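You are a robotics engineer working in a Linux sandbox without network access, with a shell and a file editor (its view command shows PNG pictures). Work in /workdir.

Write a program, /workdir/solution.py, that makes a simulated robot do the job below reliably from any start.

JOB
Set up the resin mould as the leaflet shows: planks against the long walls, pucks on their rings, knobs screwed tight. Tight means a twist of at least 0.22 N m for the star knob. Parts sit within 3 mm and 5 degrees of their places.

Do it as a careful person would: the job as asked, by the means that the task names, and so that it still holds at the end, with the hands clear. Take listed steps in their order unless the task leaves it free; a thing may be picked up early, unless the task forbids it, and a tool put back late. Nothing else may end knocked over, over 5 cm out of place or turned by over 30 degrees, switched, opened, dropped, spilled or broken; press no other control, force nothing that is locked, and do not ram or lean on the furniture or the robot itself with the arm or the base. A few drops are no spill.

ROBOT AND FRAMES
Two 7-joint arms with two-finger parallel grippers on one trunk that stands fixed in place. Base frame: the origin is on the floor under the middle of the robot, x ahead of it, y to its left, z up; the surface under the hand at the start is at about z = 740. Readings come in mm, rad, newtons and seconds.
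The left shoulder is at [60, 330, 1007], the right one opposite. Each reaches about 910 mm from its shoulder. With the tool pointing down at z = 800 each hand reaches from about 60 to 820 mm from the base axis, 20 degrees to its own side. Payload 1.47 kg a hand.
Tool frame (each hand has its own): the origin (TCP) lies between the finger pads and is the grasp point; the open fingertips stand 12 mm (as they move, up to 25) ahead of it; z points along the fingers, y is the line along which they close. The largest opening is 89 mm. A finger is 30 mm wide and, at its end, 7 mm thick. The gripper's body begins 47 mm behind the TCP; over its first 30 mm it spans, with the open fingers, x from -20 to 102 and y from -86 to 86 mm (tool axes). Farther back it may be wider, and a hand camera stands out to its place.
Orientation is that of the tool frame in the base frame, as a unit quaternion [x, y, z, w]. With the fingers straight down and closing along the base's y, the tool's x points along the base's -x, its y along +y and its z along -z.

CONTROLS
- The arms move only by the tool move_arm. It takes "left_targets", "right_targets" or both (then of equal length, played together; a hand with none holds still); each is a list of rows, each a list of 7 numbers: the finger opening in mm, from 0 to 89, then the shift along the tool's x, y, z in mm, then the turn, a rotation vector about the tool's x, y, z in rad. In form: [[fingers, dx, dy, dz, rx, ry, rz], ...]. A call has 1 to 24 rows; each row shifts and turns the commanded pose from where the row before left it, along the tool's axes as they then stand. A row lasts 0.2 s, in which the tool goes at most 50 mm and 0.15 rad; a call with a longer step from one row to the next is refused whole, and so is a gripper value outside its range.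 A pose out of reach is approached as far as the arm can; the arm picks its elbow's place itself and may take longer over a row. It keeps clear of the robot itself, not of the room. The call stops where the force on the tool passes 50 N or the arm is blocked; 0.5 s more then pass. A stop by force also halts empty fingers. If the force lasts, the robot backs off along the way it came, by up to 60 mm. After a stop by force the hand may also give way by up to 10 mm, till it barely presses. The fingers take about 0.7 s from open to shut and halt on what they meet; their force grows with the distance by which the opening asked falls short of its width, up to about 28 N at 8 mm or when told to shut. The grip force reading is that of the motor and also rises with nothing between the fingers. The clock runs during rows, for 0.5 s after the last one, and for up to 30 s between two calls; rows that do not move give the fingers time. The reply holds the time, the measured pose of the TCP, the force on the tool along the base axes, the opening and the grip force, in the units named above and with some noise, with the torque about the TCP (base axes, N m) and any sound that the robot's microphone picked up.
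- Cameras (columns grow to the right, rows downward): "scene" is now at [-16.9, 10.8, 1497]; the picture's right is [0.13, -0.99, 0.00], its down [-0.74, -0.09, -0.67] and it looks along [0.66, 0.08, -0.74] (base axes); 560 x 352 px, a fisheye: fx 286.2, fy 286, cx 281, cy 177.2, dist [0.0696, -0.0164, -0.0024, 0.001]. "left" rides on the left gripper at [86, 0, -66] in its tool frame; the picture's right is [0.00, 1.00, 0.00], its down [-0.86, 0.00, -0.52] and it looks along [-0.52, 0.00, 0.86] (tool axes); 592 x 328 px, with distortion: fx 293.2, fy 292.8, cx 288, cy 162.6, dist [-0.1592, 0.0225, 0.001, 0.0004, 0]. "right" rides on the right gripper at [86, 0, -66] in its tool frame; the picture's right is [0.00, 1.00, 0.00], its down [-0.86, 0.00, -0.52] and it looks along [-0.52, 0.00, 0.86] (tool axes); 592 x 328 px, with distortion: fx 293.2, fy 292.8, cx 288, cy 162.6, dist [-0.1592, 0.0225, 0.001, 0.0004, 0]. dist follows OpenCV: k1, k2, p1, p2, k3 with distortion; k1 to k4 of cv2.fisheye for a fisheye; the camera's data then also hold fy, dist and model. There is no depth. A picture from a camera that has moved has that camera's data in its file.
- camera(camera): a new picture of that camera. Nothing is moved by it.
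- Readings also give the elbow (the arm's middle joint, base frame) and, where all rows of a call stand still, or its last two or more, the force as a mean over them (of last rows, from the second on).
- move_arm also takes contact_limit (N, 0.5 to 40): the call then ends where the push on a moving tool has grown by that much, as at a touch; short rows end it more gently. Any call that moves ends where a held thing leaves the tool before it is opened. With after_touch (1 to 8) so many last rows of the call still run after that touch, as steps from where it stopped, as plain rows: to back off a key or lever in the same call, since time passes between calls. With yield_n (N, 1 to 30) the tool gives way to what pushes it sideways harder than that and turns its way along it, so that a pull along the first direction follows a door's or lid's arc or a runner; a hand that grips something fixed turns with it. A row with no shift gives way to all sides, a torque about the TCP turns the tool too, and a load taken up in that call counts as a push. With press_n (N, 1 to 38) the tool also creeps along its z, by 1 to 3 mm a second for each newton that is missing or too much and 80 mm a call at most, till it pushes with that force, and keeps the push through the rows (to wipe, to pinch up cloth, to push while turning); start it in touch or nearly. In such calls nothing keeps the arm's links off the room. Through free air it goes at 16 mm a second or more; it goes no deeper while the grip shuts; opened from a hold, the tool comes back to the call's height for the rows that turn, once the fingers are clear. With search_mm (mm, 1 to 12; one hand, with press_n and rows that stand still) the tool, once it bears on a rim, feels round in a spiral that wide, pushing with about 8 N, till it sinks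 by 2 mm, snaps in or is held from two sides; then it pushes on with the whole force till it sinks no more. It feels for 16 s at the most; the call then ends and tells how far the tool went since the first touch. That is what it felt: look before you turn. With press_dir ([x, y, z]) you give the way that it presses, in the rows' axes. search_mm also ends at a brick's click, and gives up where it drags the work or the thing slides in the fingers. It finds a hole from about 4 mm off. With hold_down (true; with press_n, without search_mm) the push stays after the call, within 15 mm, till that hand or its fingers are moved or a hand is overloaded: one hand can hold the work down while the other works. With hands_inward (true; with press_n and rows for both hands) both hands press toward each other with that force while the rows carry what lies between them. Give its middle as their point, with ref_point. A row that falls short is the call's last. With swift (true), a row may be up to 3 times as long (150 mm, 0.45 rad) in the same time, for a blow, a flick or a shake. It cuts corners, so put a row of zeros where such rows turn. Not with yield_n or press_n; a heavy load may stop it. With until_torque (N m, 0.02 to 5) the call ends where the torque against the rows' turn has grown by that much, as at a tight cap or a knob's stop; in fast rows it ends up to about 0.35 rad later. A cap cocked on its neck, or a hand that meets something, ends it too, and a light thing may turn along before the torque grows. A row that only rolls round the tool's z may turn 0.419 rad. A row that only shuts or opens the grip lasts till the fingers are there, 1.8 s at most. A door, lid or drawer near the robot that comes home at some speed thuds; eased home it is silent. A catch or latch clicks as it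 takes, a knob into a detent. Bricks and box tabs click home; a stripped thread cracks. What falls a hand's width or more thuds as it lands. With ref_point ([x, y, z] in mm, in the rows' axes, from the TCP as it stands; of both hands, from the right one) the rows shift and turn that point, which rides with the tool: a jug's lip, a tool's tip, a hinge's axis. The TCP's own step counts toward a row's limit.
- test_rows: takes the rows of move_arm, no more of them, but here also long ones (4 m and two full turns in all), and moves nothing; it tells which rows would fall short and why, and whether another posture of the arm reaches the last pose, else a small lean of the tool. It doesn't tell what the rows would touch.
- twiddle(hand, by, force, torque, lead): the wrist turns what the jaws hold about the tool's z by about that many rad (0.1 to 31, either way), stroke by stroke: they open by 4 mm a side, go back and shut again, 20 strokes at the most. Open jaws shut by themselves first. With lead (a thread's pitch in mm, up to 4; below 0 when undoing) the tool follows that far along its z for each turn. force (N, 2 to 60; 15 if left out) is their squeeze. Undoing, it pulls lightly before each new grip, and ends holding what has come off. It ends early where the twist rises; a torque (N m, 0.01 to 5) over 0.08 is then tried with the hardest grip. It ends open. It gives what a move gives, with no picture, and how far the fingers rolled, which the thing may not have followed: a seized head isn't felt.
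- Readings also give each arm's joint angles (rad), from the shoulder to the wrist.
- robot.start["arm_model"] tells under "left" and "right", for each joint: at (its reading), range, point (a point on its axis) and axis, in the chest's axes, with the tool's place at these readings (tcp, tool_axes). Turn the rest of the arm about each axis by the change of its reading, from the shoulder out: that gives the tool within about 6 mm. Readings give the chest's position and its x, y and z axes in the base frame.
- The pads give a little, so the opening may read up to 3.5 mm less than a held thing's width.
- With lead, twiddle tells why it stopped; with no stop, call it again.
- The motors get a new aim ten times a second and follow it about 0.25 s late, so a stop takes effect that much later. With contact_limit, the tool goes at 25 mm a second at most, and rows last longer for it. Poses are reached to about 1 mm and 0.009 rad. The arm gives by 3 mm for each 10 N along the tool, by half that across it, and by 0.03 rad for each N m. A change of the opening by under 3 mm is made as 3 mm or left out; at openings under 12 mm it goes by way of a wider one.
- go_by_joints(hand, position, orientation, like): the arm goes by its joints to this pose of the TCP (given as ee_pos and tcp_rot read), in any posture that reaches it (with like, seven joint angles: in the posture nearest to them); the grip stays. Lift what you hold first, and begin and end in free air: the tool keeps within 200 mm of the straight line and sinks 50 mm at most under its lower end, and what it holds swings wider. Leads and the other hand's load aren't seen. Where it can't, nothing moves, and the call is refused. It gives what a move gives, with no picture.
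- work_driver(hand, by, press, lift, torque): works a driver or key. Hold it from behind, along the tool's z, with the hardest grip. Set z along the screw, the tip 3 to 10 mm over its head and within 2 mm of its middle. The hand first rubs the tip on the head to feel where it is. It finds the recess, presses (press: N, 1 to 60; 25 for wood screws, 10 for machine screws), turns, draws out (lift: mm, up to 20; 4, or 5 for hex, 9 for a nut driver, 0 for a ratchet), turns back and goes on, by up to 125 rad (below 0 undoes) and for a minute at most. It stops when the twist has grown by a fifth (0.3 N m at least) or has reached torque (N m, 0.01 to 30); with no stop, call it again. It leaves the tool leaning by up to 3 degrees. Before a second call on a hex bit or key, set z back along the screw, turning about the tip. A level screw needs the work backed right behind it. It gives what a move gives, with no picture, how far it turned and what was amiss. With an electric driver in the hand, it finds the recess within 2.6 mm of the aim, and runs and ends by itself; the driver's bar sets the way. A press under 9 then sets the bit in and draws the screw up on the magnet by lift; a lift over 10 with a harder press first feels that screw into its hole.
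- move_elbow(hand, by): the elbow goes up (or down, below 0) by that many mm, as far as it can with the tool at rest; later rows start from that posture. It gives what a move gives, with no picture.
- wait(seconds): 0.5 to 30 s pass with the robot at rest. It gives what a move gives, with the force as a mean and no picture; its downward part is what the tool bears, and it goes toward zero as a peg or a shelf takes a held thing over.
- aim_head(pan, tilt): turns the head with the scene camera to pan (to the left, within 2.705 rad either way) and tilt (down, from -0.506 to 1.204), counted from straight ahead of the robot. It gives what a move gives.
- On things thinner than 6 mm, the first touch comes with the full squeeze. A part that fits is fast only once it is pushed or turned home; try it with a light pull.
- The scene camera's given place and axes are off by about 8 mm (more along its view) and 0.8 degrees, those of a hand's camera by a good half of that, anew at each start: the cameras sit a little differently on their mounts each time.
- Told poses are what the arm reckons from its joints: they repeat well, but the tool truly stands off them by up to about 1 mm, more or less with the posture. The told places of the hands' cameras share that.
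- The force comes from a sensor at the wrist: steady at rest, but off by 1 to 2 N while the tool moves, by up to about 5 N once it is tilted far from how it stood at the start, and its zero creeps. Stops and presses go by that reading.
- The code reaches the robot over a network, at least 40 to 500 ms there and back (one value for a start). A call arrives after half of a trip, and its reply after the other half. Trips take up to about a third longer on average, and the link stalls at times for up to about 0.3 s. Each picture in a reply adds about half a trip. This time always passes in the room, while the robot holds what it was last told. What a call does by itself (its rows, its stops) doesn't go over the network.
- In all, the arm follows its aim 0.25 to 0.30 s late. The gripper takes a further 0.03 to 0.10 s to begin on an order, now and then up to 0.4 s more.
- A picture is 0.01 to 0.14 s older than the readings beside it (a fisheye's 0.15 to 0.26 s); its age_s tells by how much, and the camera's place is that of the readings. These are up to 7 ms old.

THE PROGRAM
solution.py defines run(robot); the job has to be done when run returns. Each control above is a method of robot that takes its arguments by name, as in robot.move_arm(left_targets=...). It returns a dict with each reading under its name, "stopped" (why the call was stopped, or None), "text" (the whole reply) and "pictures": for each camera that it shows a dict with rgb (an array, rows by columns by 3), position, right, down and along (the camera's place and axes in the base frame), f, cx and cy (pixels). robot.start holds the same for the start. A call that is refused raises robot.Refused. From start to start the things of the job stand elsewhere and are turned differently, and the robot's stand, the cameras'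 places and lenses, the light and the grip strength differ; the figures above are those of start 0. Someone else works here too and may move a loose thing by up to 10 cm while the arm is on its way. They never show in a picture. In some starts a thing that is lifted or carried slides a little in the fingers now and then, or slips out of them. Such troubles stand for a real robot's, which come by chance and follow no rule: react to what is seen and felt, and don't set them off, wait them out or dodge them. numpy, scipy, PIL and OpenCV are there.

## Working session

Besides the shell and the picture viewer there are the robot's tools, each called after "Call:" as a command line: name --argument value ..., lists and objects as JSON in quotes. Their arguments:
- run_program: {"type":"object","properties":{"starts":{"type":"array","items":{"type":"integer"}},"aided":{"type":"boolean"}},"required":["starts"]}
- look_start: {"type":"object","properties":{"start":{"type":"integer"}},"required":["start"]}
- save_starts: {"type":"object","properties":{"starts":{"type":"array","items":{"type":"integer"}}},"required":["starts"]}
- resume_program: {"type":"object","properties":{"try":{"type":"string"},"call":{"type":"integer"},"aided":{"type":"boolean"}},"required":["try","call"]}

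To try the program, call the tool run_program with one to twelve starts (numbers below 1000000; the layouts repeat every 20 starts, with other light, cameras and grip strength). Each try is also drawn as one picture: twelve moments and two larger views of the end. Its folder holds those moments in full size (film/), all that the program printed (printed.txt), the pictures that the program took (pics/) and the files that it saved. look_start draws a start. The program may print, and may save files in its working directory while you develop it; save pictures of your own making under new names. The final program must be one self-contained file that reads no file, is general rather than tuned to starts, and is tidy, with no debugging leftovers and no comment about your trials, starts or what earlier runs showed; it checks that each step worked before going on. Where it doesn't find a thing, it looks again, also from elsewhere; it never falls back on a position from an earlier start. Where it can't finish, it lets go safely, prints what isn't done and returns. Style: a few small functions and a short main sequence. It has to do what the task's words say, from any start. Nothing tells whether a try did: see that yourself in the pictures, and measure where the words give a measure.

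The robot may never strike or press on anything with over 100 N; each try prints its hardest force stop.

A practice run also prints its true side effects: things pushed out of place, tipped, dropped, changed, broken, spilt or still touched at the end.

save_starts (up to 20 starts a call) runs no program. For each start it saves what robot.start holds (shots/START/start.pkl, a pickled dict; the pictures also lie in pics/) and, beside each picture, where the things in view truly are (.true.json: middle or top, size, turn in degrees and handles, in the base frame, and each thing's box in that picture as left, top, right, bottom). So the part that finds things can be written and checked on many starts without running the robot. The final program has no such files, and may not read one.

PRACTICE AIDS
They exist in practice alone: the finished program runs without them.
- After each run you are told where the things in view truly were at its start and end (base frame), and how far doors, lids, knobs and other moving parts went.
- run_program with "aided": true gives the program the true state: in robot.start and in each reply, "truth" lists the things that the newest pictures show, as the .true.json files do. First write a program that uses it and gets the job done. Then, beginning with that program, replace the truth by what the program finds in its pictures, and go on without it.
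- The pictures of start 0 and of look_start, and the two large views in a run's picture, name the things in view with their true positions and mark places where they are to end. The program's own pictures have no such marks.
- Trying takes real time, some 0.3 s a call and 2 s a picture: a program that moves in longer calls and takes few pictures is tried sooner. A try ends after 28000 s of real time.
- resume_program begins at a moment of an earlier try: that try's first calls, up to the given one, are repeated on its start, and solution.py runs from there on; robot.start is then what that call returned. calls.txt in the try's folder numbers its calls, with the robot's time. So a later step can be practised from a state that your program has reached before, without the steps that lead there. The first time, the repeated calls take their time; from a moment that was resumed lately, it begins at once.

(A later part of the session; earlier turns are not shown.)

```bash
cd /workdir; cat dev/p2_vision.py dev/p3_hand.py
```

```text
# ---------------------------------------------------------------- seeing

ON_TABLE = np.array([4, 4, 0, 2.5, 0, 0])       # how far a first guess at a pose may be off, in frame()'s terms
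MOUNT = np.array([4, 4, 4, 0.6, 0.6, 0.6])


def camera_pose(data):
    pose = frame(*data["position"])
    pose[:3, :3] = Rotation.from_matrix(np.c_[data["right"], data["down"], data["along"]]).as_matrix()
    return pose


def sample(image, pixels):
    pixels = pixels.astype(np.float32)
    return cv2.remap(image, pixels[..., 0], pixels[..., 1], cv2.INTER_CUBIC, borderMode=cv2.BORDER_REPLICATE)


class Picture:
    def __init__(self, data, pose, hand=None, opening=0.0):
        self.data, self.pose, self.hand = data, pose, hand
        self.rgb = data["rgb"].astype(np.float32)
        self.light = 330 * (self.rgb / 255) ** 1.5
        self.fingers = [] if hand is None else list(hand @ hand_boxes(opening)[:8])

    def project(self, points, shift=np.eye(4)):
        """The pixels of points, with the camera shifted on its mount."""
        local, k = apply(inv(self.pose @ shift), points), self.data["dist"]
        flat = local[..., :2] / np.maximum(local[..., 2:], 1e-3)
        r2 = np.clip((flat ** 2).sum(-1, keepdims=True), 1e-12, 100)
        if self.data["model"] == "fisheye":
            angle = np.arctan(np.sqrt(r2))
            flat = flat * angle * np.polyval([*k[::-1], 1], angle ** 2) / np.sqrt(r2)
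        else:
            skew = np.array([k[3], k[2]])
            flat = flat * (np.polyval([k[4], k[1], k[0], 1], r2) + 2 * (flat @ skew)[..., None]) + r2 * skew
        return flat * (self.data["f"], self.data["fy"]) + (self.data["cx"], self.data["cy"])

    def sees(self, points, boxes=()):
        pixels = self.project(points)
        seen = ((pixels > 3) & (pixels < np.array(self.rgb.shape[1::-1]) - 4)).all(1)
        seen[seen] = ~hidden(points[seen], self.pose[:3, 3], self.fingers + list(boxes))
        return seen

    @cached_property
    def green(self):
        red, green, blue = cv2.split(cv2.blur(self.rgb, (3, 3)))
        return (red * blue < 0.84 * green ** 2) & (green > red) & (green > 0.88 * blue) & (green > 35)

    @cached_property
    def colours(self):
        """How much more purple, blue and bright each pixel is than the table's green around it."""
        logs = np.log(cv2.GaussianBlur(self.rgb, (0, 0), 0.6) + 2)
        sums = np.dstack([logs, np.ones(logs.shape[:2])]) * self.green[..., None]
        sums = cv2.GaussianBlur(sums, (0, 0), 40) + 0.02 * sums.mean((0, 1)) + 1e-9
        return (logs - sums[..., :3] / sums[..., 3:]) @ np.array([(1, -2, 1), (-1, 0, 1), (1 / 3, 1 / 3, 1 / 3)]).T

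    def shows(self, kind, points):
        """How well the picture has the kind's colour at these points, from 0 to 1."""
        low, high = np.array(kind.colour).T
        match = np.clip(0.5 + np.minimum(self.colours - low, high - self.colours).min(2) / 0.1, 0, 1)
        return ndimage.map_coordinates(match, self.project(points).T[::-1], order=1)

    def edge_profiles(self, pixels, normals, reach):
        """The strength of edges across each pixel, at half-pixel steps up to reach on either side."""
        across = np.arange(-reach - 0.5, reach + 0.6, 0.5)[:, None] * normals[:, None]
        along = normals[:, None, ::-1] * (1, -1)
        strip = sum(sample(self.light, pixels[:, None] + across + step * along) for step in (-1.2, 0, 1.2)) / 3
        return norm(strip[:, 2:] - strip[:, :-2], axis=2)


def rim(outline, spacing):
    """Evenly spread points on an outline and its directions there."""
    corners = np.vstack([outline, outline[:1]])
    lengths = np.r_[0, np.cumsum(norm(np.diff(corners, axis=0), axis=1))]
    count = round(lengths[-1] / spacing)
    stations = (np.arange(count) + 0.5) * lengths[-1] / count
    side = np.searchsorted(lengths, stations) - 1
    directions = unit(corners[side + 1] - corners[side])
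    return corners[side] + (stations - lengths[side])[:, None] * directions, directions


def visible_edges(picture, part, boxes):
    """Points on the part's edges that the picture should show and their directions, in the part's frame."""
    kind, eye, found = part.kind, apply(inv(part.pose), picture.pose[:3, 3]), []
    for outline, z in [(kind.outline, kind.foot)] + [(o, kind.height) for o in [kind.outline] + kind.holes]:
        points, directions = rim(outline, 4.0 if kind is BASE else 1.5)
        facing = ((eye[:2] - points) * directions[:, ::-1] * (1, -1)).sum(1) > 0.15 * eye[2]
        edge = np.c_[points, np.full(len(points), z), directions, np.zeros(len(points))]
        found.append(edge if z == kind.height else edge[facing])
    found = np.vstack(found)
    found = found[picture.sees(apply(part.pose, found[:, :3]), boxes)]
    return found[:, :3], found[:, 3:]


def edge_evidence(picture, part, state, boxes, reach):
    """For points on a part's edges: the edge profile across each, by how many pixels each entry of the state
    shifts it, and whether it runs along the part."""
    def pixels(state, points):
        return picture.project(apply(part.pose @ frame(*state[:6]), points), frame(*state[6:]))

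    points, directions = visible_edges(picture, Part(part.kind, part.pose @ frame(*state[:6])), boxes)
    at = pixels(state, points)
    normals = unit(pixels(state, points + 0.1 * directions) - at)[:, ::-1] * (1, -1)
    slopes = [((pixels(state + 0.01 * step, points) - at) * normals).sum(1) / 0.01 for step in np.eye(12)]
    profiles = picture.edge_profiles(at, normals, reach) if len(at) else np.zeros((0, 4 * reach + 1))
    return profiles, np.array(slopes).T, np.abs(directions[:, 0]) > 0.7


def best_guess(profiles, slopes, weights, spread):
    """The state that lays most model edges on edges of the picture, by a narrowing random search."""
    random, best = np.random.default_rng(0), np.zeros(12)
    rows, middle = random.choice(len(profiles), 300, p=weights), profiles.shape[1] // 2
    for scale in (1.3, 0.7, 0.35, 0.18, 0.08):
        smooth = ndimage.gaussian_filter1d(profiles / (profiles + 20), 0.5 + 3 * scale, axis=1)
        smooth[:, [0, -1]] = 0
        guesses = best + random.normal(size=(2500, 12)) * spread * scale
        columns = np.clip(np.rint(2 * guesses @ slopes[rows].T).astype(int) + middle, 0, 2 * middle)
        best = guesses[(smooth[rows, columns].mean(1) - 0.002 * ((guesses / spread) ** 2).sum(1)).argmax()]
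    return best


def align(pictures, part, spread, boxes=(), mount=np.zeros(6)):
    """Fits a part's edges to pictures. Gives its pose, the share of its edges found and the camera's shift."""
    state, spread, share = np.zeros(12), np.r_[spread, mount] + 1e-4, 0.0
    for reach in (40, 3, 2, 2, 2):
        evidence = [edge_evidence(picture, part, state, boxes, reach) for picture in pictures]
        profiles, slopes, lengthwise = map(np.concatenate, zip(*evidence))
        if len(profiles) < 15:
            return part.pose, 0.0, np.eye(4)
        votes = 1 / (np.where(lengthwise, lengthwise.sum(), (~lengthwise).sum()) + 20)
        if reach == 40:
            state = best_guess(profiles, slopes, votes / votes.sum(), spread)
            continue
        peak = profiles[:, 1:-1].argmax(1) + 1
        before, top, after = (profiles[np.arange(len(peak)), peak + i] for i in (-1, 0, 1))
        offset = (peak + 0.5 * (before - after) / np.minimum(before - 2 * top + after, -1e-6)) / 2 - reach
        sharp = (top >= np.maximum(before, after)) & (top > 5)
        offset, change = np.where(sharp, offset, 0), np.zeros(12)
        trust = 60 * len(pictures) * votes * sharp * top / (top + 20)
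        for _ in range(5):
            weight = trust / (1 + ((offset - slopes @ change) / (0.2 * reach)) ** 2)
            change = np.linalg.solve(slopes.T * weight @ slopes + np.diag(spread ** -2),
                                     slopes.T * weight @ offset - state / spread ** 2)
        state = state + change
        share = np.average(sharp & (np.abs(offset - slopes @ change) < 1.0), weights=votes)
    return part.pose @ frame(*state[:6]), share, frame(*state[6:])


def table_outline(picture):
    """The corners of the green table top."""
    green = ndimage.binary_opening(picture.green, iterations=2)
    _, labels, stats, _ = cv2.connectedComponentsWithStats(green.astype(np.uint8))
    green &= stats[labels, cv2.CC_STAT_AREA] > 500
    cells = np.mgrid[0:1400:5, -1200:1200:5, TABLE:TABLE + 1].reshape(3, -1).T
    cells = cells[picture.sees(cells)]
    column, row = np.rint(picture.project(cells)).astype(int).T
    if green[row, column].sum() < 1000:
        raise Trouble("the table is not in sight")
    return cv2.convexHull(cells[green[row, column], :2].astype(np.float32))[:, 0]


class Finder:
    """Lays a picture onto a grid on the table and finds standing parts there by their colour and outline."""

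    def __init__(self, picture, table, known=(), boxes=()):
        self.picture, self.step = picture, 3.0 if picture.hand is None else 2.0
        corner = table.min(0) - 240
        grid = np.zeros(((table.max(0) + 240 - corner) / self.step).astype(int), np.uint8)
        cv2.fillConvexPoly(grid, ((table - corner) / self.step)[:, ::-1].astype(np.int32), 1)
        self.shape, self.index = grid.shape, np.flatnonzero(grid)
        self.cells = np.c_[np.argwhere(grid) * self.step + corner, np.full(len(self.index), TABLE)]
        self.free = np.ones(len(self.cells), bool)
        self.seen = picture.sees(self.cells + (0, 0, 15), boxes)
        for part in known:
            self.strike_out(part)

    def strike_out(self, part):
        self.free &= (np.abs(apply(inv(part.pose), self.cells)[:, :2]) > part.kind.half + 3).any(1)
        if part.kind in (BASE, LEAFLET):
            self.free &= ~hidden(self.cells, self.picture.pose[:3, 3], part.boxes())

    def template(self, kind):
        """Turns to try, the grid steps to probes inside and outside the outline at each, and the probes' weights."""
        points, directions = rim(kind.outline, max(4.0, kind.half[0] / 20))
        outward = directions[:, ::-1] * (1, -1)
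        weights = 1 + np.abs(outward[:, 0]) * (kind.half[0] / kind.half[1] - 1) / 4
        probes = np.vstack([points - 4 * outward, points + 6 * outward]) / self.step
        yaws = np.arange(0, kind.turn, min(260 / kind.half[0], 15))
        steps = [np.rint(probes @ frame(yaw=yaw)[:2, :2].T).astype(int) @ (self.shape[1], 1) for yaw in yaws]
        return yaws, steps, np.r_[weights, -0.6 * weights] / weights.sum()

    def find(self, kind, count):
        cells, match = self.cells[self.seen], np.full(len(self.cells), 0.45)
        levels = np.linspace(kind.foot, kind.height, 3) if kind.plain else [kind.height]
        match[self.seen] = np.min([self.picture.shows(kind, cells + (0, 0, z)) for z in levels], axis=0)
        grid, found = np.full(np.prod(self.shape), 0.3, np.float32), []
        yaws, steps, weights = self.template(kind)
        while len(found) < count and (match * self.free > 0.5).any():
            grid[self.index] = np.where(self.free, match, 0.3)
            starts = np.flatnonzero(match * self.free > 0.5)
            starts = np.random.default_rng(0).permutation(starts)[:2500]
            scores = np.array([grid[self.index[starts, None] + step] @ weights for step in steps])
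            if scores.max() < 0.45:
                break
            yaw, start = np.unravel_index(scores.argmax(), scores.shape)
            found.append(Part(kind, frame(*self.cells[starts[start]], yaws[yaw])))
            found[-1].score = scores.max()
            self.strike_out(found[-1])
        return found


# ---------------------------------------------------------------- the arms

FLIP = np.diag([1.0, -1.0, -1.0, 1.0])


class Hand:
    """One arm with its gripper and camera."""

    def __init__(self, robot, side):
        self.robot, self.side, self.sign = robot, side, 1 if side == "left" else -1
        self.shoulder = np.add(robot.start["chest position"], robot.start["arm_model"][side]["point"][0])
        self.read(robot.start)
        self.grip = 89.0
        self.given_mount = inv(self.pose) @ camera_pose(robot.start["pictures"][side])
        self.mount = self.given_mount

    def read(self, reply):
        tool = frame(*reply[self.side + "_ee_pos"])
        tool[:3, :3] = Rotation.from_quat(reply[self.side + "_tcp_rot"]).as_matrix()
        self.pose = tool @ FLIP
        self.joints = np.array(reply[self.side + "_joint angles"])
        self.opening = reply[self.side + "_opening"]
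        self.force = np.array(reply[self.side + "_ft_force"])
        self.torque = np.array(reply[self.side + "_torque"])
        return reply["stopped"]

    def bearing(self, pose):
        x, y = pose[:2, 3] - self.shoulder[:2]
        return np.degrees(np.arctan2(y, x))

    def twist(self, pose):
        """The turn of the last joint: 0 with the camera pointing away from the shoulder."""
        return wrap(np.degrees(np.arctan2(pose[1, 0], pose[0, 0])) - self.bearing(pose))

    def slack(self, pose):
        """How far a pose lies within the arm's stretch and the wrist's ranges, below 0 if it is out of reach."""
        up = pose[:3, 2]
        wrist = pose[:3, 3] + 247 * up - self.shoulder
        wrist -= 76 * unit(wrist - up * (wrist @ up))
        span, out = norm(wrist), unit(wrist * (1, 1, 0))
        spread = np.arccos(np.clip((351 ** 2 + span ** 2 - 298 ** 2) / (2 * 351 * span), -1, 1))
        bend = np.degrees(np.arctan2(up[2], -up @ out) + np.arcsin(wrist[2] / span) - spread) - 12.7
        return min(643 - span, span - 200, 2 * (bend - 12), 2 * (162 - abs(self.twist(pose))))

    def follow(self, poses, grips=None, **options):
        """Passes through the poses, one a row, and tells why it stopped early."""
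        rows = []
        for before, after, grip in zip([self.pose] + poses, poses, grips or [self.grip] * len(poses)):
            step = FLIP @ inv(before) @ after @ FLIP
            rows.append(np.r_[grip, step[:3, 3], Rotation.from_matrix(step[:3, :3]).as_rotvec()].tolist())
        for first in range(0, len(rows), 24):
            stopped = self.read(self.robot.move_arm(**{self.side + "_targets": rows[first:first + 24]}, **options))
            if stopped:
                return stopped
        return None

    def path(self, start, end, step=40.0, turn=7.5):
        """Poses on the straight way between two, turning the way round that the last joint allows."""
        twist = self.twist(start)
        if start is self.pose:
            last = np.degrees(self.joints[6]) * self.sign
            twist = last + wrap(twist - last)
        change = numbers(end) - numbers(start)
        change[3] = self.twist(end) + self.bearing(end) - twist - self.bearing(start)
        count = int(max(norm(change[:3]) / step, norm(change[3:]) / turn)) + 1
        return [frame(*numbers(start) + change * (i + 1) / count) for i in range(count)]

    def move(self, pose, step=40.0, turn=7.5, **options):
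        return self.follow(self.path(self.pose, pose, step, turn), **options)

    def shift(self, x=0.0, y=0.0, z=0.0, **options):
        return self.move(frame(x, y, z) @ self.pose, **options)

    def set_fingers(self, opening):
        self.grip = float(opening)
        self.follow([self.pose])

    def boxes(self):
        return list(self.pose @ hand_boxes(self.opening))

    def look(self):
        self.read(self.robot.wait(seconds=0.5))
        data = self.robot.camera(camera=self.side)["pictures"][self.side]
        pose = self.pose.copy()
        pose[:3, :3] = (camera_pose(data) @ inv(self.given_mount))[:3, :3]
        return Picture(data, pose @ self.mount, pose, self.opening)
```

```bash
cd /workdir; cat dev/p4_plan.py dev/p5_bench.py
```

```text
# ---------------------------------------------------------------- choosing a grasp

# For each kind: its width between the fingers, how high above its underside they may end, and how far from its
# middle they may hold it. The offsets put an end, a slot or a hole under the hand's camera.
HOLDS = {LONG_WALL: (12, (14, 24), (45, 92)), SHORT_WALL: (12, (12, 22), (8, 25)),
         PALE_PLANK: (52, (3,), (0,)), DARK_PLANK: (52, (3,), (0,)), BOW_TIE: (19, (2.5,), (0,)),
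         PUCK: (27, (2.5,), (0,)), BAR: (28, (2,), (32,)), KNOB: (32, (6,), (0,))}
TILTS = 0, 10, 20, 30, 40
CARRY = 97.0                # the height over the table at which a carried part clears the studs


@dataclass
class Plan:
    cost: float
    hand: Hand
    grasp: np.ndarray       # the hand's pose in the part's frame
    opening: float
    start: np.ndarray       # the part's pose before and after, in the turn that suits the grasp
    goal: np.ndarray
    final: bool = True


def grasps(kind):
    """Poses of the hand on a part, each with a cost; a tilted hand reaches farther."""
    width, floors, offsets = HOLDS[kind]
    for flip, floor, offset, tilt in product((0, 180) if kind.turn == 360 else (0,), floors, offsets, TILTS):
        middle, angle = (floor + kind.height) / 2, np.radians(tilt)
        to_tip = (middle - floor - 15 * np.sin(angle)) / np.cos(angle)
        grasp = frame(yaw=flip) @ frame(offset, 0, middle, pitch=-tilt) @ frame(z=tip_reach(width) - to_tip)
        yield tilt / 10 + 0.5 * floors.index(floor) + 2 * offsets.index(offset), grasp


def raised(pose, height):
    return frame(z=height) @ pose


def hover(pose, grasp):
    """The hand's pose when it carries a part over this pose."""
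    return raised(pose, TABLE + CARRY - pose[2, 3]) @ grasp


def best_turn(hand, kind, pose, grasp, opening, obstacles, swing=0):
    """Of the poses that are alike for this kind, the one in which the hand is most at ease, with its cost."""
    options = [(np.inf, pose)]
    for turn in np.arange(0, 360, kind.turn):
        turned = pose @ frame(yaw=turn)
        at = turned @ grasp
        swung = [turned @ frame(yaw=yaw) @ grasp for yaw in {-swing, swing}]
        slack = min(map(hand.slack, swung + [hover(turned, grasp)]))
        if slack > 4:
            room = gap(at @ hand_boxes(opening), obstacles)
            cost = max(0, 35 - slack) / 4 + max(0, 6 - room) ** 2 / 3 + (abs(hand.twist(at)) / 110) ** 2
            options.append((cost if room > -3 else np.inf, turned))
    return min(options, key=lambda option: option[0])


def plan(hands, part, goals, obstacles):
    """The cheapest way to take a part to one of the goals in one grasp, or None.  Each goal comes with a cost."""
    kind, plans = part.kind, []
    width = HOLDS[kind][0]
    for hand, (cost, grasp), (extra, goal) in product(hands, grasps(kind), goals):
        swing = 36 if kind is KNOB and goal[2, 3] > TABLE + 30 else 0
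        put, end = best_turn(hand, kind, goal, grasp, width + 7, obstacles, swing)
        for margin, penalty in ((12, 0), (7, 1.5)) if put < np.inf else ():
            take, start = best_turn(hand, kind, part.pose, grasp, width + margin, obstacles)
            across = max(0, -hand.sign * part.pose[1, 3]) / 100
            total = cost + put + take + penalty + across + extra
            plans.append(Plan(total, hand, grasp, width + margin, start, end))
    return min((p for p in plans if p.cost < np.inf), key=lambda p: p.cost, default=None)


def resting_places(kind, base, table, obstacles):
    """Free places for a part on the base's floor and on the table, the handiest first."""
    on_base = [base.pose @ frame(x, 0, 18, yaw) for x in (-25, 25) for yaw in (90, -90)]
    on_table = [base.pose @ frame(x, y, 0, yaw) for x in range(-260, 100, 60) for y in range(-480, 481, 60)
                for yaw in range(0, 360, 45) if yaw < max(kind.turn, 45)]
    on_table.sort(key=lambda pose: norm(pose[:2, 3] - (350, base.pose[1, 3])))
    for pose in (on_base if kind in (LONG_WALL, SHORT_WALL) else []) + on_table:
        corners = apply(pose, np.c_[rectangle(*2 * kind.half), np.zeros(4)])[:, :2]
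        if min(cv2.pointPolygonTest(table, tuple(corner), True) for corner in corners) > 30:
            if gap(Part(kind, raised(pose, 13 * (pose[2, 3] > TABLE + 1))).boxes(), obstacles) > 12:
                yield pose


def plan_with_rest(hands, part, goals, obstacles, places):
    """The first leg of the cheapest way to a goal that sets the part down once and grasps it anew."""
    options = []
    for place in islice(places, 80):
        first = plan(hands, part, [(0, place)], obstacles)
        second = first and plan(hands, Part(part.kind, place), goals, obstacles)
        if second:
            options.append(replace(first, cost=first.cost + second.cost, final=False))
        if len(options) == 6:
            break
    return min(options, key=lambda p: p.cost, default=None)


# ---------------------------------------------------------------- the bench

STOCK = {LONG_WALL: 2, SHORT_WALL: 2, PALE_PLANK: 1, DARK_PLANK: 1, BAR: 2, LEAFLET: 1, BOW_TIE: 1, PUCK: 4, KNOB: 4}


class Bench:
    """The robot's hands and what it knows of the table and the things on it."""

    def __init__(self, robot):
        self.robot, self.hands = robot, [Hand(robot, side) for side in ("left", "right")]
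        self.table = self.base = None
        self.head_shift = np.eye(4)
        self.loose = []         # things on the table
        self.placed = []        # parts in the mould, with poses in the base's frame

    def mould(self):
        return [self.base] + [Part(part.kind, self.base.pose @ part.pose) for part in self.placed]

    def obstacles(self, but=None):
        return boxes_of(part for part in self.mould() + self.loose if part is not but)

    def travel(self, hand, pose, load=()):
        """Takes a hand from one raised pose to another, by a way that stays in reach and off the leaflet."""
        leaflet, boxes = boxes_of(p for p in self.loose if p.kind is LEAFLET), np.array([*hand_boxes(89), *load])

        def route(back):
            stops = [frame(*back * unit(hand.shoulder - end[:3, 3])) @ end for end in (hand.pose, pose) if back]
            return [p for leg in zip([hand.pose] + stops, stops + [pose]) for p in hand.path(*leg)]

        def margin(poses):
            room = min(gap(p @ boxes, leaflet) for p in poses) if leaflet else np.inf
            return min(room - 15, *map(hand.slack, poses), 0)

        if hand.follow(max(map(route, (0, 60, 120, 180)), key=margin)):
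            raise Trouble(f"the {hand.side} hand was stopped on its way")
        if norm(hand.pose[:3, 3] - pose[:3, 3]) > 6:
            hand.move(pose)

    def park(self, hand):
        rest = frame(340, 520 * hand.sign, 1000, 35 * hand.sign)
        if norm(hand.pose[:3, 3] - rest[:3, 3]) > 20:
            self.travel(hand, rest)

    def overview(self):
        for hand in self.hands:
            self.park(hand)
        self.robot.wait(seconds=0.5)
        data = self.robot.camera(camera="scene")["pictures"]["scene"]
        return Picture(data, camera_pose(data) @ self.head_shift)

    def find_base(self, picture):
        for base in Finder(picture, self.table).find(BASE, 1):
            pose = align([picture], base, ON_TABLE)[0]
            self.base = Part(BASE, pose @ frame(yaw=0 if pose[0, 0] > 0 else 180))
            return
        raise Trouble("the base is not in sight")

    def track_base(self, picture, boxes=()):
        pose, share, _ = align([picture], self.base, ON_TABLE * 0.4, self.obstacles(but=self.base) + list(boxes))
        if share < 0.55:
            raise Trouble("the base is not where it was")
        self.base.pose = pose

    def survey(self, picture):
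        """Finds the loose things in a picture of the whole table."""
        finder = Finder(picture, self.table, [self.base], [b for hand in self.hands for b in hand.boxes()])
        used = [part.kind for part in self.placed]
        self.loose = [part for kind, count in STOCK.items() for part in finder.find(kind, count - used.count(kind))]

    def view(self, hand, point, heading, tilt=0.0, distance=260.0):
        """A picture of a point, from as near to the wanted place as the arm reaches."""
        pose = frame(yaw=hand.bearing(frame(*point)) + heading, pitch=-tilt)
        pose[:3, 3] = point - apply(pose, apply(hand.mount, (0, 0, distance)))
        while hand.slack(pose) < 20 and norm(pose[:2, 3] - hand.shoulder[:2]) > 450:
            pose[:2, 3] -= 10 * unit(pose[:2, 3] - hand.shoulder[:2])
        self.travel(hand, pose)
        return hand.look()

    def calibrate(self, hand):
        """Finds how the hand's camera sits on its mount, and where exactly the base is."""
        views = (-135, 0, 0), (-50, 60, 0), (-50, -60, 0), (0, 0, 30), (60, -50, 0), (140, 50, 0)
        pictures = [self.view(hand, apply(self.base.pose, (-20, y, 18)), heading, tilt) for heading, y, tilt in views]
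        self.base.pose = align(pictures, self.base, ON_TABLE * (3, 3, 0, 0.6, 0, 0))[0]
        for _ in range(3):
            self.base.pose, share, shift = align(pictures, self.base, ON_TABLE * 0.4, mount=MOUNT)
            hand.mount = hand.mount @ shift
            for picture in pictures:
                picture.pose = picture.hand @ hand.mount
        self.park(hand)
        if share < 0.8:
            hand.mount = hand.given_mount
            raise Trouble(f"the {hand.side} camera's pictures of the base don't agree")

    def get_ready(self):
        self.robot.aim_head(pan=0.0, tilt=0.93)
        picture = self.overview()
        self.table = table_outline(picture)
        self.find_base(picture)
        self.survey(picture)
        for hand in self.hands:
            self.calibrate(hand)
        self.head_shift = self.head_shift @ align([picture], self.base, np.zeros(6), mount=2 * MOUNT)[2]
```

```bash
cd /workdir; cat dev/p6_steps.py dev/dbg.py dev/lg.sh dev/build.sh dev/lib.py
```

```text
# ---------------------------------------------------------------- taking a part

IN_HAND = np.array([4, 0.3, 3, 0.2, 2.5, 0.1])


def refine(picture, part, boxes):
    """Fits a standing part to a picture, either way round. Gives its pose and the share of its edges found."""
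    spread = ON_TABLE * (1.3, 1.3, 0, max(1, 150 / part.kind.half[0]), 0, 0)
    fits = [align([picture], Part(part.kind, part.pose @ frame(yaw=turn)), spread, boxes)
            for turn in ((0, 180) if part.kind.turn == 360 else (0,))]
    return max(fits, key=lambda fit: fit[1])[:2]


def look_at(bench, hand, part):
    """Measures a part and its neighbours from where the hand stands."""
    picture = hand.look()
    for other in bench.loose:
        near = gap(other.boxes(), part.boxes()) < 40 and other.kind is not LEAFLET
        if near:
            pose, share = refine(picture, other, bench.obstacles(but=other))
            if share > 0.6:
                other.pose = pose
            elif other is part:
                raise Trouble(f"the {part.kind.name} is not where it was seen")


def choose_way(bench, part, goals):
    obstacles = bench.obstacles(but=part)
    places = resting_places(part.kind, bench.base, bench.table, obstacles)
    way = plan(bench.hands, part, goals, obstacles) or plan_with_rest(bench.hands, part, goals, obstacles, places)
    if not way:
        raise Trouble(f"no way to take the {part.kind.name} to its place")
    return way


def take(bench, part, goals):
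    """Closes in on a part, looking until the plan holds, then grasps and lifts it."""
    way = choose_way(bench, part, goals)
    for _ in range(4):
        hand, above = way.hand, hover(way.start, way.grasp)
        bench.park(bench.hands[hand is bench.hands[0]])
        hand.grip = way.opening
        bench.travel(hand, above)
        look_at(bench, hand, part)
        way = choose_way(bench, part, goals)
        change = numbers(inv(above) @ hover(way.start, way.grasp))
        if way.hand is hand and np.abs(change).max() < 32:
            break
    else:
        raise Trouble(f"the {part.kind.name} keeps changing its place")
    hand.grip = way.opening
    hand.move(hover(way.start, way.grasp))
    hand.move(raised(way.start, part.kind.height + 8) @ way.grasp)
    if hand.move(way.start @ way.grasp, step=5, contact_limit=4):
        raise Trouble(f"the fingers met something above the {part.kind.name}")
    hand.set_fingers(0)
    if not -5 < hand.opening - HOLDS[part.kind][0] < 2.5:
        raise Trouble(f"the fingers missed the {part.kind.name}")
    x, _, z, _, pitch, _ = numbers(inv(way.start @ way.grasp) @ hand.pose)
    way.grasp = way.grasp @ frame(x, 0, z, pitch=pitch)
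    hand.move(hover(way.start, way.grasp), step=20)
    return way


def measure_grasp(picture, kind, grasp):
    """The hand's pose on the part that it holds. Height and slant are taken from the picture only if it has slid."""
    held = Part(kind, picture.hand @ inv(grasp))
    pose, share, _ = align([picture], held, IN_HAND)
    _, _, z, _, pitch, _ = numbers(inv(held.pose) @ pose)
    if abs(z) < 2 and abs(pitch) < 1.2:
        pose = align([picture], held, IN_HAND * (1, 1, 0.03, 1, 0.03, 1))[0]
    if share < 0.5:
        raise Trouble(f"the {kind.name} has slipped")
    return inv(pose) @ picture.hand


def carry(bench, part, way):
    """Carries a part over its goal and measures anew how it sits in the fingers and where the base is."""
    hand, place = way.hand, inv(bench.base.pose) @ way.goal
    bench.travel(hand, hover(way.goal, way.grasp), Part(part.kind, inv(way.grasp)).boxes())
    picture = hand.look()
    way.grasp = measure_grasp(picture, part.kind, way.grasp)
    part.pose = picture.hand @ inv(way.grasp)
    if way.final:
        bench.track_base(picture)
        way.goal = bench.base.pose @ place


# ---------------------------------------------------------------- fitting a part

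# For each kind: how high over its seat the close fit begins, the slant at which its end under the camera goes in
# first, how far short of its place and how deep that end goes in, and how far it then pushes on.
FITS = {LONG_WALL: (6, 2, 2.5, 5, 0.3), SHORT_WALL: (42, 4, 1.8, 7, 1.2), PALE_PLANK: (36, 2, 4, 6, 1.0),
        DARK_PLANK: (36, 2, 4, 6, 1.0), BOW_TIE: (10, 5, 0.8, 4, 0), BAR: (26, 2, 0, 5, 0), KNOB: (12, 0, 0, 5, 0),
        PUCK: (0, 0, 0, 0, 0)}


def circling(middle, radius, count=16):
    """Poses that go round a pose in a widening circle and come back to it."""
    angles, radii = np.radians(np.arange(count) * 45), radius * np.linspace(0.5, 1, count)
    return [frame(r * np.cos(a), r * np.sin(a)) @ middle for r, a in zip(radii, angles)] + [middle]


def feel_in(hand, target, short):
    """Lowers a held part till it is little short of a pose, feeling round whenever it lands on a rim."""
    for radius in (1.3, 1.8, 2.5, None):
        stopped = hand.move(target, step=2.5, turn=0.6, contact_limit=2.5)
        height = hand.pose[2, 3] - target[2, 3]
        if not stopped or height < short:
            return True
        if radius:
            hand.follow(circling(frame(*target[:2, 3] - hand.pose[:2, 3], -1.2) @ hand.pose, radius))
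    return False


def press_home(hand, target):
    """Presses a held part down to its seat, feeling round if it stays high."""
    down = (FLIP[:3, :3] @ hand.pose[:3, :3].T @ (0, 0, -1)).tolist()
    hand.move(raised(target, 8) if hand.pose[2, 3] > target[2, 3] + 10 else hand.pose, step=4, contact_limit=8)
    for radius in (0, 1.3, 2.0, 2.6):
        hand.follow(circling(hand.pose, radius, 16 if radius else 8), press_n=5, press_dir=down)
        if hand.pose[2, 3] < target[2, 3] + 1:
            return
    if hand.pose[2, 3] > target[2, 3] + 2.5:
        raise Trouble("the part doesn't go home")


def fit_in(kind, way):
    entry, slant, short, dip, push = FITS[kind]
    lead = way.goal @ frame(yaw=0 if way.grasp[0, 0] > 0 else 180) @ frame(kind.half[0])

    def at(x, z, pitch):
        return lead @ frame(x, 0, z, pitch=pitch) @ inv(lead) @ way.goal @ way.grasp

    hand = way.hand
    hand.move(at(-short, entry + 5, slant), step=20)
    if not feel_in(hand, at(-short, entry - dip, slant), max(dip - 3, 2)):
        raise Trouble(f"the {kind.name} doesn't go in")
    if slant:
        hand.move(at(push, entry - dip, slant), step=1.5)
        feel_in(hand, at(push, entry - dip, 0), 1.2)
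        hand.move(at(0, entry - dip, 0))
    if kind is not KNOB:
        press_home(hand, at(0, 0, 0))


def let_go(way, kind):
    way.hand.set_fingers(HOLDS[kind][0] + 6)
    way.hand.move(hover(way.goal, way.grasp), step=20)


def push_to_wall(bench, hand, start, goal):
    """Pushes a plank against its wall with the closed fingertips at the middle of its live edge."""
    heading = 0 if hand.pose[:2, 0] @ goal[:2, 0] > 0 else 180
    for tilt in TILTS:
        tips = frame(0, 33, 12.5 + 15 * np.sin(np.radians(tilt)), heading, -tilt) @ frame(z=tip_reach(0))
        if min(hand.slack(goal @ tips), hand.slack(hover(goal, tips))) > 12:
            break
    begin = goal @ frame(0, apply(inv(goal), start[:3, 3])[1] + 2.5)
    hand.grip = 0.0
    hand.move(hover(begin, tips))
    hand.move(raised(begin, 14) @ tips, step=20)
    if not feel_in(hand, begin @ tips, 3):
        raise Trouble("the fingers don't get in beside the plank")
    hand.move(goal @ frame(0, -1.3) @ tips, step=2.5)
    hand.move(goal @ frame(0, 3) @ tips)
    hand.move(hover(goal @ frame(0, 3), tips), step=20)


def free_arc(hand, knob, grasp, obstacles):
    """Between which turns about a knob's axis the hand can hold it."""
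    def free(yaw):
        at = knob @ frame(yaw=yaw) @ grasp
        return hand.slack(at) > 6 and abs(hand.twist(at)) < 140 and gap(at @ hand_boxes(46), obstacles) > 2

    ends = [next((yaw for yaw in range(0, 240, 5) if not free(side * yaw)), 240) - 5 for side in (-1, 1)]
    return -ends[0], ends[1]


def twist_on(hand, axis):
    """The torque with which a knob resists being turned clockwise."""
    return hand.torque[2] + np.cross((hand.pose[:3, 3] - axis) / 1000, hand.force)[2]


def screw(bench, way):
    hand, knob = way.hand, way.goal @ frame(yaw=numbers(inv(way.goal) @ way.hand.pose @ inv(way.grasp))[3])
    hand.move(raised(knob, 2) @ way.grasp, step=2, contact_limit=3)
    log("touch", numbers(inv(knob) @ hand.pose @ inv(way.grasp)))
    hand.set_fingers(46)
    arcs = [(free_arc(hand, knob, grasp, boxes_of(bench.mould() + [p for p in bench.loose if p.kind is LEAFLET])), grasp) for _, grasp in grasps(KNOB)]
    (low, high), grasp = max(arcs, key=lambda arc: arc[0][1] - arc[0][0])
    stroke = min((high - low) // 60 * 60, 180)
    log("arcs", [a[0] for a in arcs], stroke)
    way.grasp, yaw, total = grasp, 0, 0

    def turn_to(end, step, sink=0.0, **options):
        start = numbers(inv(knob) @ hand.pose @ inv(grasp))[3]
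        start = end + wrap(start - end - (yaw - end)) + (yaw - end)
        count = int(abs(end - start) / step) + 1
        return hand.follow([knob @ frame(0, 0, -sink * i / count, start + (end - start) * i / count) @ grasp
                            for i in range(1, count + 1)], **options)

    hand.move(knob @ grasp)
    first = (high - stroke) // 60 * 60
    low = max(low, min(high - stroke, -stroke // 2))
    for _ in range(60):
        if yaw - low >= 10:
            hand.set_fingers(0)
            stopped = turn_to(low, 5, sink=1.25 * (yaw - low) / 360, until_torque=0.1)
            now = yaw + wrap(numbers(inv(knob) @ hand.pose @ inv(grasp))[3] - (yaw + low) / 2) + (low - yaw) / 2
            total, yaw = total + yaw - now, now
            log("turned", round(total), round(twist_on(hand, knob[:3, 3]), 3), stopped)
            if stopped:
                for _ in range(14):
                    if twist_on(hand, knob[:3, 3]) > 0.38 or yaw < low - 20:
                        break
                    turn_to(yaw - 2, 2)
                    yaw -= 2
                    hand.read(hand.robot.wait(seconds=0.5))
                    log("   step", round(yaw, 1), round(numbers(inv(knob) @ hand.pose @ inv(grasp))[3], 1), round(twist_on(hand, knob[:3, 3]), 3), hand.opening)
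                if twist_on(hand, knob[:3, 3]) > 0.3:
                    way.goal = knob @ frame(yaw=yaw)
                    return
            hand.set_fingers(46)
        back = yaw + 60 * ((low + stroke + 3 - yaw) // 60)
        turn_to(back, 20, swift=True)
        yaw = back


def check(bench, hand, part, place):
    """Makes sure by a picture that a part sits in its place."""
    picture = hand.look()
    part.pose = bench.base.pose @ place
    bench.track_base(picture)
    part.pose, share, _ = align([picture], Part(part.kind, bench.base.pose @ place), np.array([2, 2, 2, 1, 1, 1]))
    error = numbers(inv(bench.base.pose @ place) @ part.pose)
    log("check", part.kind.name, error, round(share, 2))
    bench.loose.remove(part)
    bench.placed.append(Part(part.kind, place))


# ---------------------------------------------------------------- the job

FINGER_ROOM = 17.0
STEPS = ([(LONG_WALL, frame(76, 0, 12, 90)), (LONG_WALL, frame(-76, 0, 12, -90)),
          (SHORT_WALL, frame(0, 126, 12)), (SHORT_WALL, frame(0, -126, 12)),
          (DARK_PLANK, frame(44, 0, 18, 90)), (PALE_PLANK, frame(-44, 0, 18, -90)), (BOW_TIE, frame(0, 0, 28))]
         + [(PUCK, frame(x, y, 38)) for x in (50, -50) for y in (68, -68)]
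         + [(BAR, frame(0, y, 55)) for y in (68, -68)] + [(KNOB, frame(x, y, 69)) for x, y in STUDS])


def goals_for(kind, pose):
    """The poses in which a part may be let go, with costs: a plank leaves room for a finger, a long wall may lean."""
    if kind in (PALE_PLANK, DARK_PLANK):
        return [(0, pose @ frame(0, FINGER_ROOM))]
    if kind is LONG_WALL:
        return [(0, pose)] + [(0.75 * lean, pose @ frame(z=3.8, roll=-lean) @ frame(z=-3)) for lean in (4, 8)]
    return [(0, pose @ frame(yaw=yaw)) for yaw in ((0, 20, 40) if kind is KNOB else (0,))]


def do_step(bench, kind, place):
    bench.survey(bench.overview())
    goals = goals_for(kind, bench.base.pose @ place)

    def effort(part):
        way = plan(bench.hands, part, goals, bench.obstacles(but=part))
        return way.cost if way else 1000 + norm(part.pose[:2, 3])

    part = min((part for part in bench.loose if part.kind is kind), key=effort)
    while True:
        way = take(bench, part, goals)
        carry(bench, part, way)
        if way.final:
            break
        way.hand.move(raised(way.goal, 6) @ way.grasp, step=20)
        way.hand.move(raised(way.goal, -2) @ way.grasp, step=2.5, contact_limit=2.5)
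        let_go(way, kind)
        part.pose = way.goal
    fit_in(kind, way)
    if kind is KNOB:
        screw(bench, way)
    let_go(way, kind)
    if kind in (PALE_PLANK, DARK_PLANK):
        push_to_wall(bench, way.hand, way.goal, way.goal @ frame(0, -FINGER_ROOM))
    check(bench, way.hand, part, place)


def run(robot):
    bench = Bench(robot)
    bench.get_ready()
    for kind, place in STEPS:
        do_step(bench, kind, place)
    bench.overview()


# ---- development logging
import pickle, traceback
np.set_printoptions(suppress=True, precision=1, linewidth=200, floatmode='maxprec')
_log = open('log.txt', 'w'); _pics = []; _fits = []; _B = []; _calls = [0]
def log(*a):
    _log.write(' '.join(str(x) for x in a) + '\n'); _log.flush()
def _rel(p):
    return numbers(inv(_B[0].base.pose) @ p) if _B and _B[0].base else numbers(p)
_binit = Bench.__init__
def _bi(self, robot): _binit(self, robot); _B[:] = [self]
Bench.__init__ = _bi
_follow = Hand.follow
def _f(self, poses, grips=None, **o):
    r = _follow(self, poses, grips, **o); a, b = _rel(poses[-1]), _rel(self.pose); e = b - a; e[3] = wrap(e[3])
    log(' ', _calls[0], self.side[0], len(poses), a, 'err', e, 'F', self.force, 'T', (self.torque * 100).round(), 'w', self.opening, (r or '')[:25])
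    return r
Hand.follow = _f
_pinit = Picture.__init__
def _pi(self, data, pose, hand=None, opening=0.0):
    _pinit(self, data, pose, hand, opening); self.n = len(_pics); _pics.append([data, pose, hand, opening])
Picture.__init__ = _pi
_align = align
def align(pictures, part, spread, boxes=(), mount=np.zeros(6)):
    r = _align(pictures, part, spread, boxes, mount)
    log('   align', pictures[-1].n, part.kind.name, numbers(inv(part.pose) @ r[0]), round(r[1], 2), numbers(r[2]) if mount.any() else '')
    _fits.append((pictures[-1].n, part.kind.name, part.pose, r[0], spread, list(boxes), r[1]))
    return r
_choose = choose_way
def choose_way(bench, part, goals):
    w = _choose(bench, part, goals)
    log('  way', w.hand.side, 'cost %.1f' % w.cost, 'grasp', numbers(w.grasp), 'goal', _rel(w.goal), 'slack %.0f %.0f' % (w.hand.slack(w.start @ w.grasp), w.hand.slack(w.goal @ w.grasp)), w.final)
    return w
_step = do_step
def do_step(bench, kind, place, *a):
    log('STEP', kind.name, numbers(place)[:2], 'call', _calls[0], 'base', numbers(bench.base.pose)[[0, 1, 3]])
    return _step(bench, kind, place, *a)
class _Proxy:
    def __init__(s, r): s._r = r; s.start = r.start; s.Refused = r.Refused; s.last = r.start
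    def __getattr__(s, k):
        f = getattr(s._r, k)
        def g(**kw):
            _calls[0] += 1; r = f(**kw)
            if 'time_s' in r: s.last = r
            if 'sound' in r or 'heard' in r.get('text', ''): log('   SOUND', r.get('sound'), [l for l in r['text'].split('\n') if 'sound' in l or 'heard' in l])
            return r
        return g
_run = run
def run(robot):
    p = _Proxy(robot)
    try: _run(p)
    except Exception as e:
        log(traceback.format_exc()); print('EXC', repr(e))
    finally:
        print('calls', _calls[0], 'time', p.last.get('time_s'))
        pickle.dump((_pics, _fits), open('pics.pkl', 'wb'))
#!/bin/bash
# usage: lg.sh run step_from step_to
f=$(ls -d /workdir/runs/$1*/log.txt | head -1)
awk -v a=$2 -v b=${3:-$2} '/^STEP/{n++} n>=a&&n<=b' $f | sed 's/  */ /g; s/\[ /[/g; s/ \]/]/g; s/-0\. /0 /g; s/-0\.\]/0]/g; s/\. / /g; s/\.\]/]/g; s/stopped in row/STOP/' | cut -c1-150
#!/bin/bash
cd /workdir; cat dev/p[0-9]_*.py > solution.py
for f in "$@"; do cat dev/$f.py >> solution.py; done
python3 -m pyflakes solution.py 2>/dev/null | grep -v redefinition; python3 -c "import ast;ast.parse(open('/workdir/solution.py').read())"; wc -l solution.py
import pickle,glob,time,sys
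for f in sorted(glob.glob('/workdir/dev/p[0-9]_*.py')): exec(compile(open(f).read(),f,'exec'))
np.set_printoptions(suppress=True,precision=2,linewidth=200)
def draw(pic,parts,scale=2,boxes=(),col=(255,0,255)):
    im=cv2.resize(pic.data['rgb'],None,fx=scale,fy=scale,interpolation=cv2.INTER_CUBIC)
    for p in parts:
        P,_=visible_edges(pic,p,boxes)
        if len(P):
            for u in (pic.project(apply(p.pose,P))+.5)*scale-.5: im[int(round(u[1])),int(round(u[0]))]=col
    return im
def save(ims,cols=2,name='a'):
    ims=list(ims)
    h=max(i.shape[0] for i in ims); w=max(i.shape[1] for i in ims)
    ims=[np.pad(i,((0,h-i.shape[0]),(0,w-i.shape[1]),(0,0))) for i in ims]
    while len(ims)%cols: ims.append(ims[0]*0)
    cv2.imwrite(f'/workdir/tmp/{name}.png',np.vstack([np.hstack(ims[i:i+cols]) for i in range(0,len(ims),cols)])[...,::-1])
BYNAME={k.name:k for k in list(globals().values()) if isinstance(k,Kind)}
def known_of(s):
    table,k=pickle.load(open(f'/workdir/tmp/known{s}.pkl','rb'))
    return table,[Part(BYNAME[n],p) for n,p in k]
class FakeRobot:
    def __init__(s,n=0): s.start=pickle.load(open(f'/workdir/shots/{n}/start.pkl','rb'))
def load(run):
    P,F=pickle.load(open(glob.glob(f'/workdir/runs/{run}*/pics.pkl')[0],'rb'))
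    return [Picture(*p) for p in P],F
def show(run,ns,scale=1.5,cols=2,crop=None,before=False):
    P,F=load(run); ims=[]
    for n in ns:
        im=cv2.resize(P[n].data['rgb'],None,fx=scale,fy=scale,interpolation=cv2.INTER_CUBIC)
        for f in F:
            if f[0]==n:
                for pose,col in ([(f[2],(0,255,255))] if before else [])+[(f[3],(255,0,255) if BYNAME[f[1]] is BASE else (255,255,0))]:
                    p=Part(BYNAME[f[1]],pose); Q,_=visible_edges(P[n],p,f[5])
                    if len(Q):
                        for u in (P[n].project(apply(p.pose,Q))+.5)*scale-.5: cv2.circle(im,(int(round(u[0])),int(round(u[1]))),0 if scale<2 else 1,col,-1)
        if crop: im=im[:,int(crop[0]*scale):int(crop[1]*scale)]
        ims.append(im)
    save(ims,cols)
```

```bash
cd /workdir; dev/lg.sh 011_start0 3; echo ------; dev/lg.sh 011_start4 5
```

```text
STEP short wall [0 126] call 97 base [491.1 6.9 -6]
 98 l 18 [-203.5 494.7 260 41 0 0] err [0.4 0.6 -0.9 0 0 -0.3] F [-0.1 0 -0.4] T [0 -3 1] w 18.3 
 way right cost 0.2 grasp [8 0 36.9 0 0 0] goal [0 126 12 0 0 0] slack 37 72 True
 101 r 7 [40.3 -348.5 133.9 -0.7 0 0] err [0.5 -0.5 -0.7 -0.4 0.4 -0.3] F [0.2 0.1 0.1] T [0 0 1] w 23.5 
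 align 22 short wall [2.6 0.4 0 1.6 0 0] 0.92 
 align 22 short wall [3.6 -1.9 0 1.2 0 0] 0.86 
 way right cost 0.2 grasp [8 0 36.9 0 0 0] goal [0 126 12 0 0 0] slack 36 72 True
 104 r 1 [36.7 -346.4 133.9 0.5 0 0] err [0.6 0.2 0.8 0.3 0.1 0.2] F [0.3 0.1 0] T [-2 2 0] w 23.5 
 105 r 2 [36.7 -346.4 86.9 0.5 0 0] err [-0.3 -0.6 -0.9 0.2 0 -0.2] F [0.5 0 -0.1] T [0 5 0] w 23.5 
 106 r 10 [36.7 -346.4 36.9 0.5 0 0] err [0.2 0.1 0.4 0.2 -0.1 -0.2] F [0.4 -0.1 0.2] T [1 4 0] w 23.5 
 107 r 1 [36.9 -346.3 37.3 0.7 -0.1 -0.2] err [0.1 0.2 0.3 -0.2 -0.1 0.2] F [0.2 0.1 0] T [1 0 2] w 11.9 
 108 r 5 [37 -346.4 134.6 0.5 -0.2 0] err [0.1 0.2 -0.1 -0.1 0 0] F [0.6 0.4 -0.5] T [-7 7 1] w 11.9 
 109 r 12 [8.3 126 134.6 0 -0.2 0] err [0.3 0.2 -0.1 -0.1 -0.1 -0.1] F [0.3 0.1 -0.3] T [-1 0 0] w 11.9 
 align 23 short wall [0.9 -0.3 -5.7 -0.1 0.8 0] 0.58 
 align 23 base [-0.3 -0.4 0 -0.1 0 0] 0.99 
 112 r 2 [8.1 126.3 107 0.1 2.9 0] err [0 0.2 1.3 -0.1 0.2 0.2] F [-0.6 0 -0.2] T [1 -8 1] w 11.9 
 113 r 6 [8.1 126.3 95 0.1 2.9 0] err [0.5 0 -0.7 0 0.3 0.2] F [0.3 0.2 -0.5] T [-3 1 0] w 11.9 
 114 r 2 [11.1 126.3 95 0.1 2.9 0] err [0 0.1 0.4 0 -0.3 -0.1] F [0.1 0.2 -0.6] T [-4 1 2] w 11.9 
 115 r 7 [7.9 126.3 90.4 0.1 -1.1 0] err [-0.3 0.1 -0.1 0 0.1 -0.3] F [-0.3 0 -0.7] T [-1 -4 0] w 11.9 
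 116 r 1 [6.7 126.3 90.4 0.1 -1.1 0] err [0 0.2 0 0 -0.4 0.3] F [-0.3 0 -0.6] T [0 -3 1] w 11.9 
 117 r 7 [6.7 126.3 63.4 0.1 -1.1 0] err [0.3 -0.1 1.9 0 0.6 0.3] F [0 -1.2 3.5] T [-5 27 5] w 11.9 
 118 r 9 [7 126.2 65.3 0.1 -0.4 0.3] err [0.5 0 -2.5 -0.1 -0.1 0] F [1.4 -0.5 3] T [-2 27 3] w 11.9 
 119 r 17 [7.5 126.2 62.8 -0.1 -0.6 0.3] err [-0.5 0 -4.2 0 -0.1 -0.1] F [0.4 -1 5.3] T [-4 17 3] w 11.9 
 120 r 17 [7 126.2 58.6 -0.1 -0.7 0.2] err [0.1 0 0 0.1 -0.1 -0.1] F [0.4 -1 5] T [-8 5 1] w 11.9 
 121 r 17 [7.1 126.2 58.6 0.1 -0.8 0] err [-0.2 -0.3 0 0 0 -0.1] F [-0.6 -1.6 5.5] T [-5 1 -1] w 11.9 
Traceback (most recent call last):
 File "solution.py", line 1017, in run
 try: _run(p)
 ~~~~^^^
 File "solution.py", line 964, in run
 do_step(bench, kind, place)
 ~~~~~~~^^^^^^^^^^^^^^^^^^^^
 File "solution.py", line 1003, in do_step
 return _step(bench, kind, place, *a)
 File "solution.py", line 951, in do_step
 fit_in(kind, way)
 ~~~~~~^^^^^^^^^^^
 File "solution.py", line 816, in fit_in
 press_home(hand, at(0, 0, 0))
 ~~~~~~~~~~^^^^^^^^^^^^^^^^^^^
 File "solution.py", line 797, in press_home
 raise Trouble("the part doesn't go home")
<run_path>.Trouble: the part doesn't go home

------
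STEP dark plank [44 0] call 153 base [591.1 -42.9 -6.1]
 154 r 12 [-199.3 -501 260 -28.9 0 0] err [0.3 -0.9 -1.7 0.2 0 0.4] F [-0.2 0.2 -0.4] T [-1 -5 2] w 17.9 
 way left cost 13.2 grasp [0 0 25.3 0 0 0] goal [27 0 18 90 0 0] slack 55 46 True
 157 l 9 [-28.5 447.4 122.3 -9.6 0 0] err [0.9 -1.4 -0.5 -0.2 0.2 -0.1] F [0.3 0 0.2] T [1 3 -2] w 64.1 
 align 31 dark plank [-1 4.6 0 0.1 0 0] 0.88 
 align 31 dark plank [0.5 -4.2 0 -0.2 0 0] 0.35 
 way left cost 13.2 grasp [0 0 25.3 0 0 0] goal [27 0 18 90 0 0] slack 56 46 True
 160 l 1 [-28.7 452 122.3 -9.5 0 0] err [-0.2 -0.2 0.1 -0.3 0 -0.1] F [0.2 -0.3 0.1] T [4 3 -2] w 64.1 
 161 l 2 [-28.7 452 53.3 -9.5 0 0] err [-0.2 -0.2 -0.2 0.2 -0.1 0] F [0.2 0.1 0] T [-2 4 -2] w 64.1 
 162 l 6 [-28.7 452 25.3 -9.5 0 0] err [-0.2 0.6 -0.1 -0.2 0 0] F [0.2 -0.2 0.1] T [3 2 -1] w 64.1 
 163 l 1 [-28.8 452.6 25.2 -9.7 0 0] err [0.1 -0.2 0.7 -0.1 -0.1 0.4] F [0.4 -0.4 0.1] T [-4 -10 -3] w 52.1 
 164 l 5 [-28.8 452.1 122.9 -9.5 -0.1 0] err [0 -0.1 -0.6 0.2 0.2 -0.1] F [0.4 0 -1.9] T [1 6 -2] w 52.1 
 165 l 14 [27 -0.1 122.9 90 -0.1 0] err [-1.2 20.1 -0.1 -3.9 0.1 -0.1] F [0.4 -0.1 -1.7] T [3 6 -2] w 52.1 
 166 l 1 [27 -0.1 122.9 90 -0.1 0] err [-1.5 19 0.3 -3.6 0.2 0] F [0.2 -0.1 -1.6] T [2 4 -1] w 52.1 
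 align 32 dark plank [-1.4 -0.2 -2.6 0 1.3 0] 0.77 
 align 32 base [-0.1 0 0 0.3 0 0] 0.95 
 169 l 2 [26.8 -2.3 91.6 90 0.7 0] err [-1 20.1 27.7 -3.3 -0.5 0] F [0.2 -0.2 -1.6] T [3 3 -2] w 52.1 
 170 l 18 [26.8 -2.3 80.6 90 0.7 0] err [0.9 17 25.3 -1.7 0 -0.5] F [0 -0.4 -1.6] T [6 0 -2] w 52.1 
 171 l 19 [26.8 2.7 80.6 90 0.7 0] err [4.3 11.7 6.3 1.2 0.4 -0.3] F [0.1 -0.2 -1.6] T [3 4 0] w 52.1 
 172 l 7 [26.8 1.6 76.5 90 -1.3 0] err [4.3 12.8 10.4 1.2 2.2 -0.3] F [0.2 -0.2 -1.6] T [2 5 -2] w 52.1 
 173 l 1 [26.8 0.6 76.5 90 -1.3 0] err [3.3 13.9 9.8 1.2 2.2 -0.3] F [0.2 0.1 -1.6] T [-1 3 -2] w 52.1 
 174 l 9 [26.8 0.6 54.5 90 -1.3 0] err [3.2 14.3 12.5 1.6 1.3 -0.2] F [0.4 -0.5 0.2] T [20 4 -4] w 52.1 
 175 l 9 [30 14.9 67 91.6 -0.1 -0.2] err [0 -0.3 -3.5 0 0.2 0] F [-0.1 0.7 3.1] T [13 6 -3] w 52.1 
 176 l 17 [30 14.6 63.5 91.6 0.1 -0.2] err [-0.2 -1.2 -0.3 -0.1 0.2 0.1] F [-0.4 -0.4 3.4] T [8 5 -4] w 52.1 
 177 l 17 [29.8 13.4 63.2 91.5 0.3 -0.2] err [0.6 0.4 0.1 0 0 0] F [-1.2 -0.6 3.1] T [6 7 -3] w 52.1 
 178 l 17 [30.4 13.8 63.3 91.5 0.3 -0.2] err [1 0.6 0 0 0 0] F [-1.7 -1.1 4.5] T [6 6 -2] w 52.1 
Traceback (most recent call last):
 File "solution.py", line 1017, in run
 try: _run(p)
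 ~~~~^^^
 File "solution.py", line 964, in run
 do_step(bench, kind, place)
 ~~~~~~~^^^^^^^^^^^^^^^^^^^^
 File "solution.py", line 1003, in do_step
 return _step(bench, kind, place, *a)
 File "solution.py", line 951, in do_step
 fit_in(kind, way)
 ~~~~~~^^^^^^^^^^^
 File "solution.py", line 816, in fit_in
 press_home(hand, at(0, 0, 0))
 ~~~~~~~~~~^^^^^^^^^^^^^^^^^^^
 File "solution.py", line 797, in press_home
 raise Trouble("the part doesn't go home")
<run_path>.Trouble: the part doesn't go home
```

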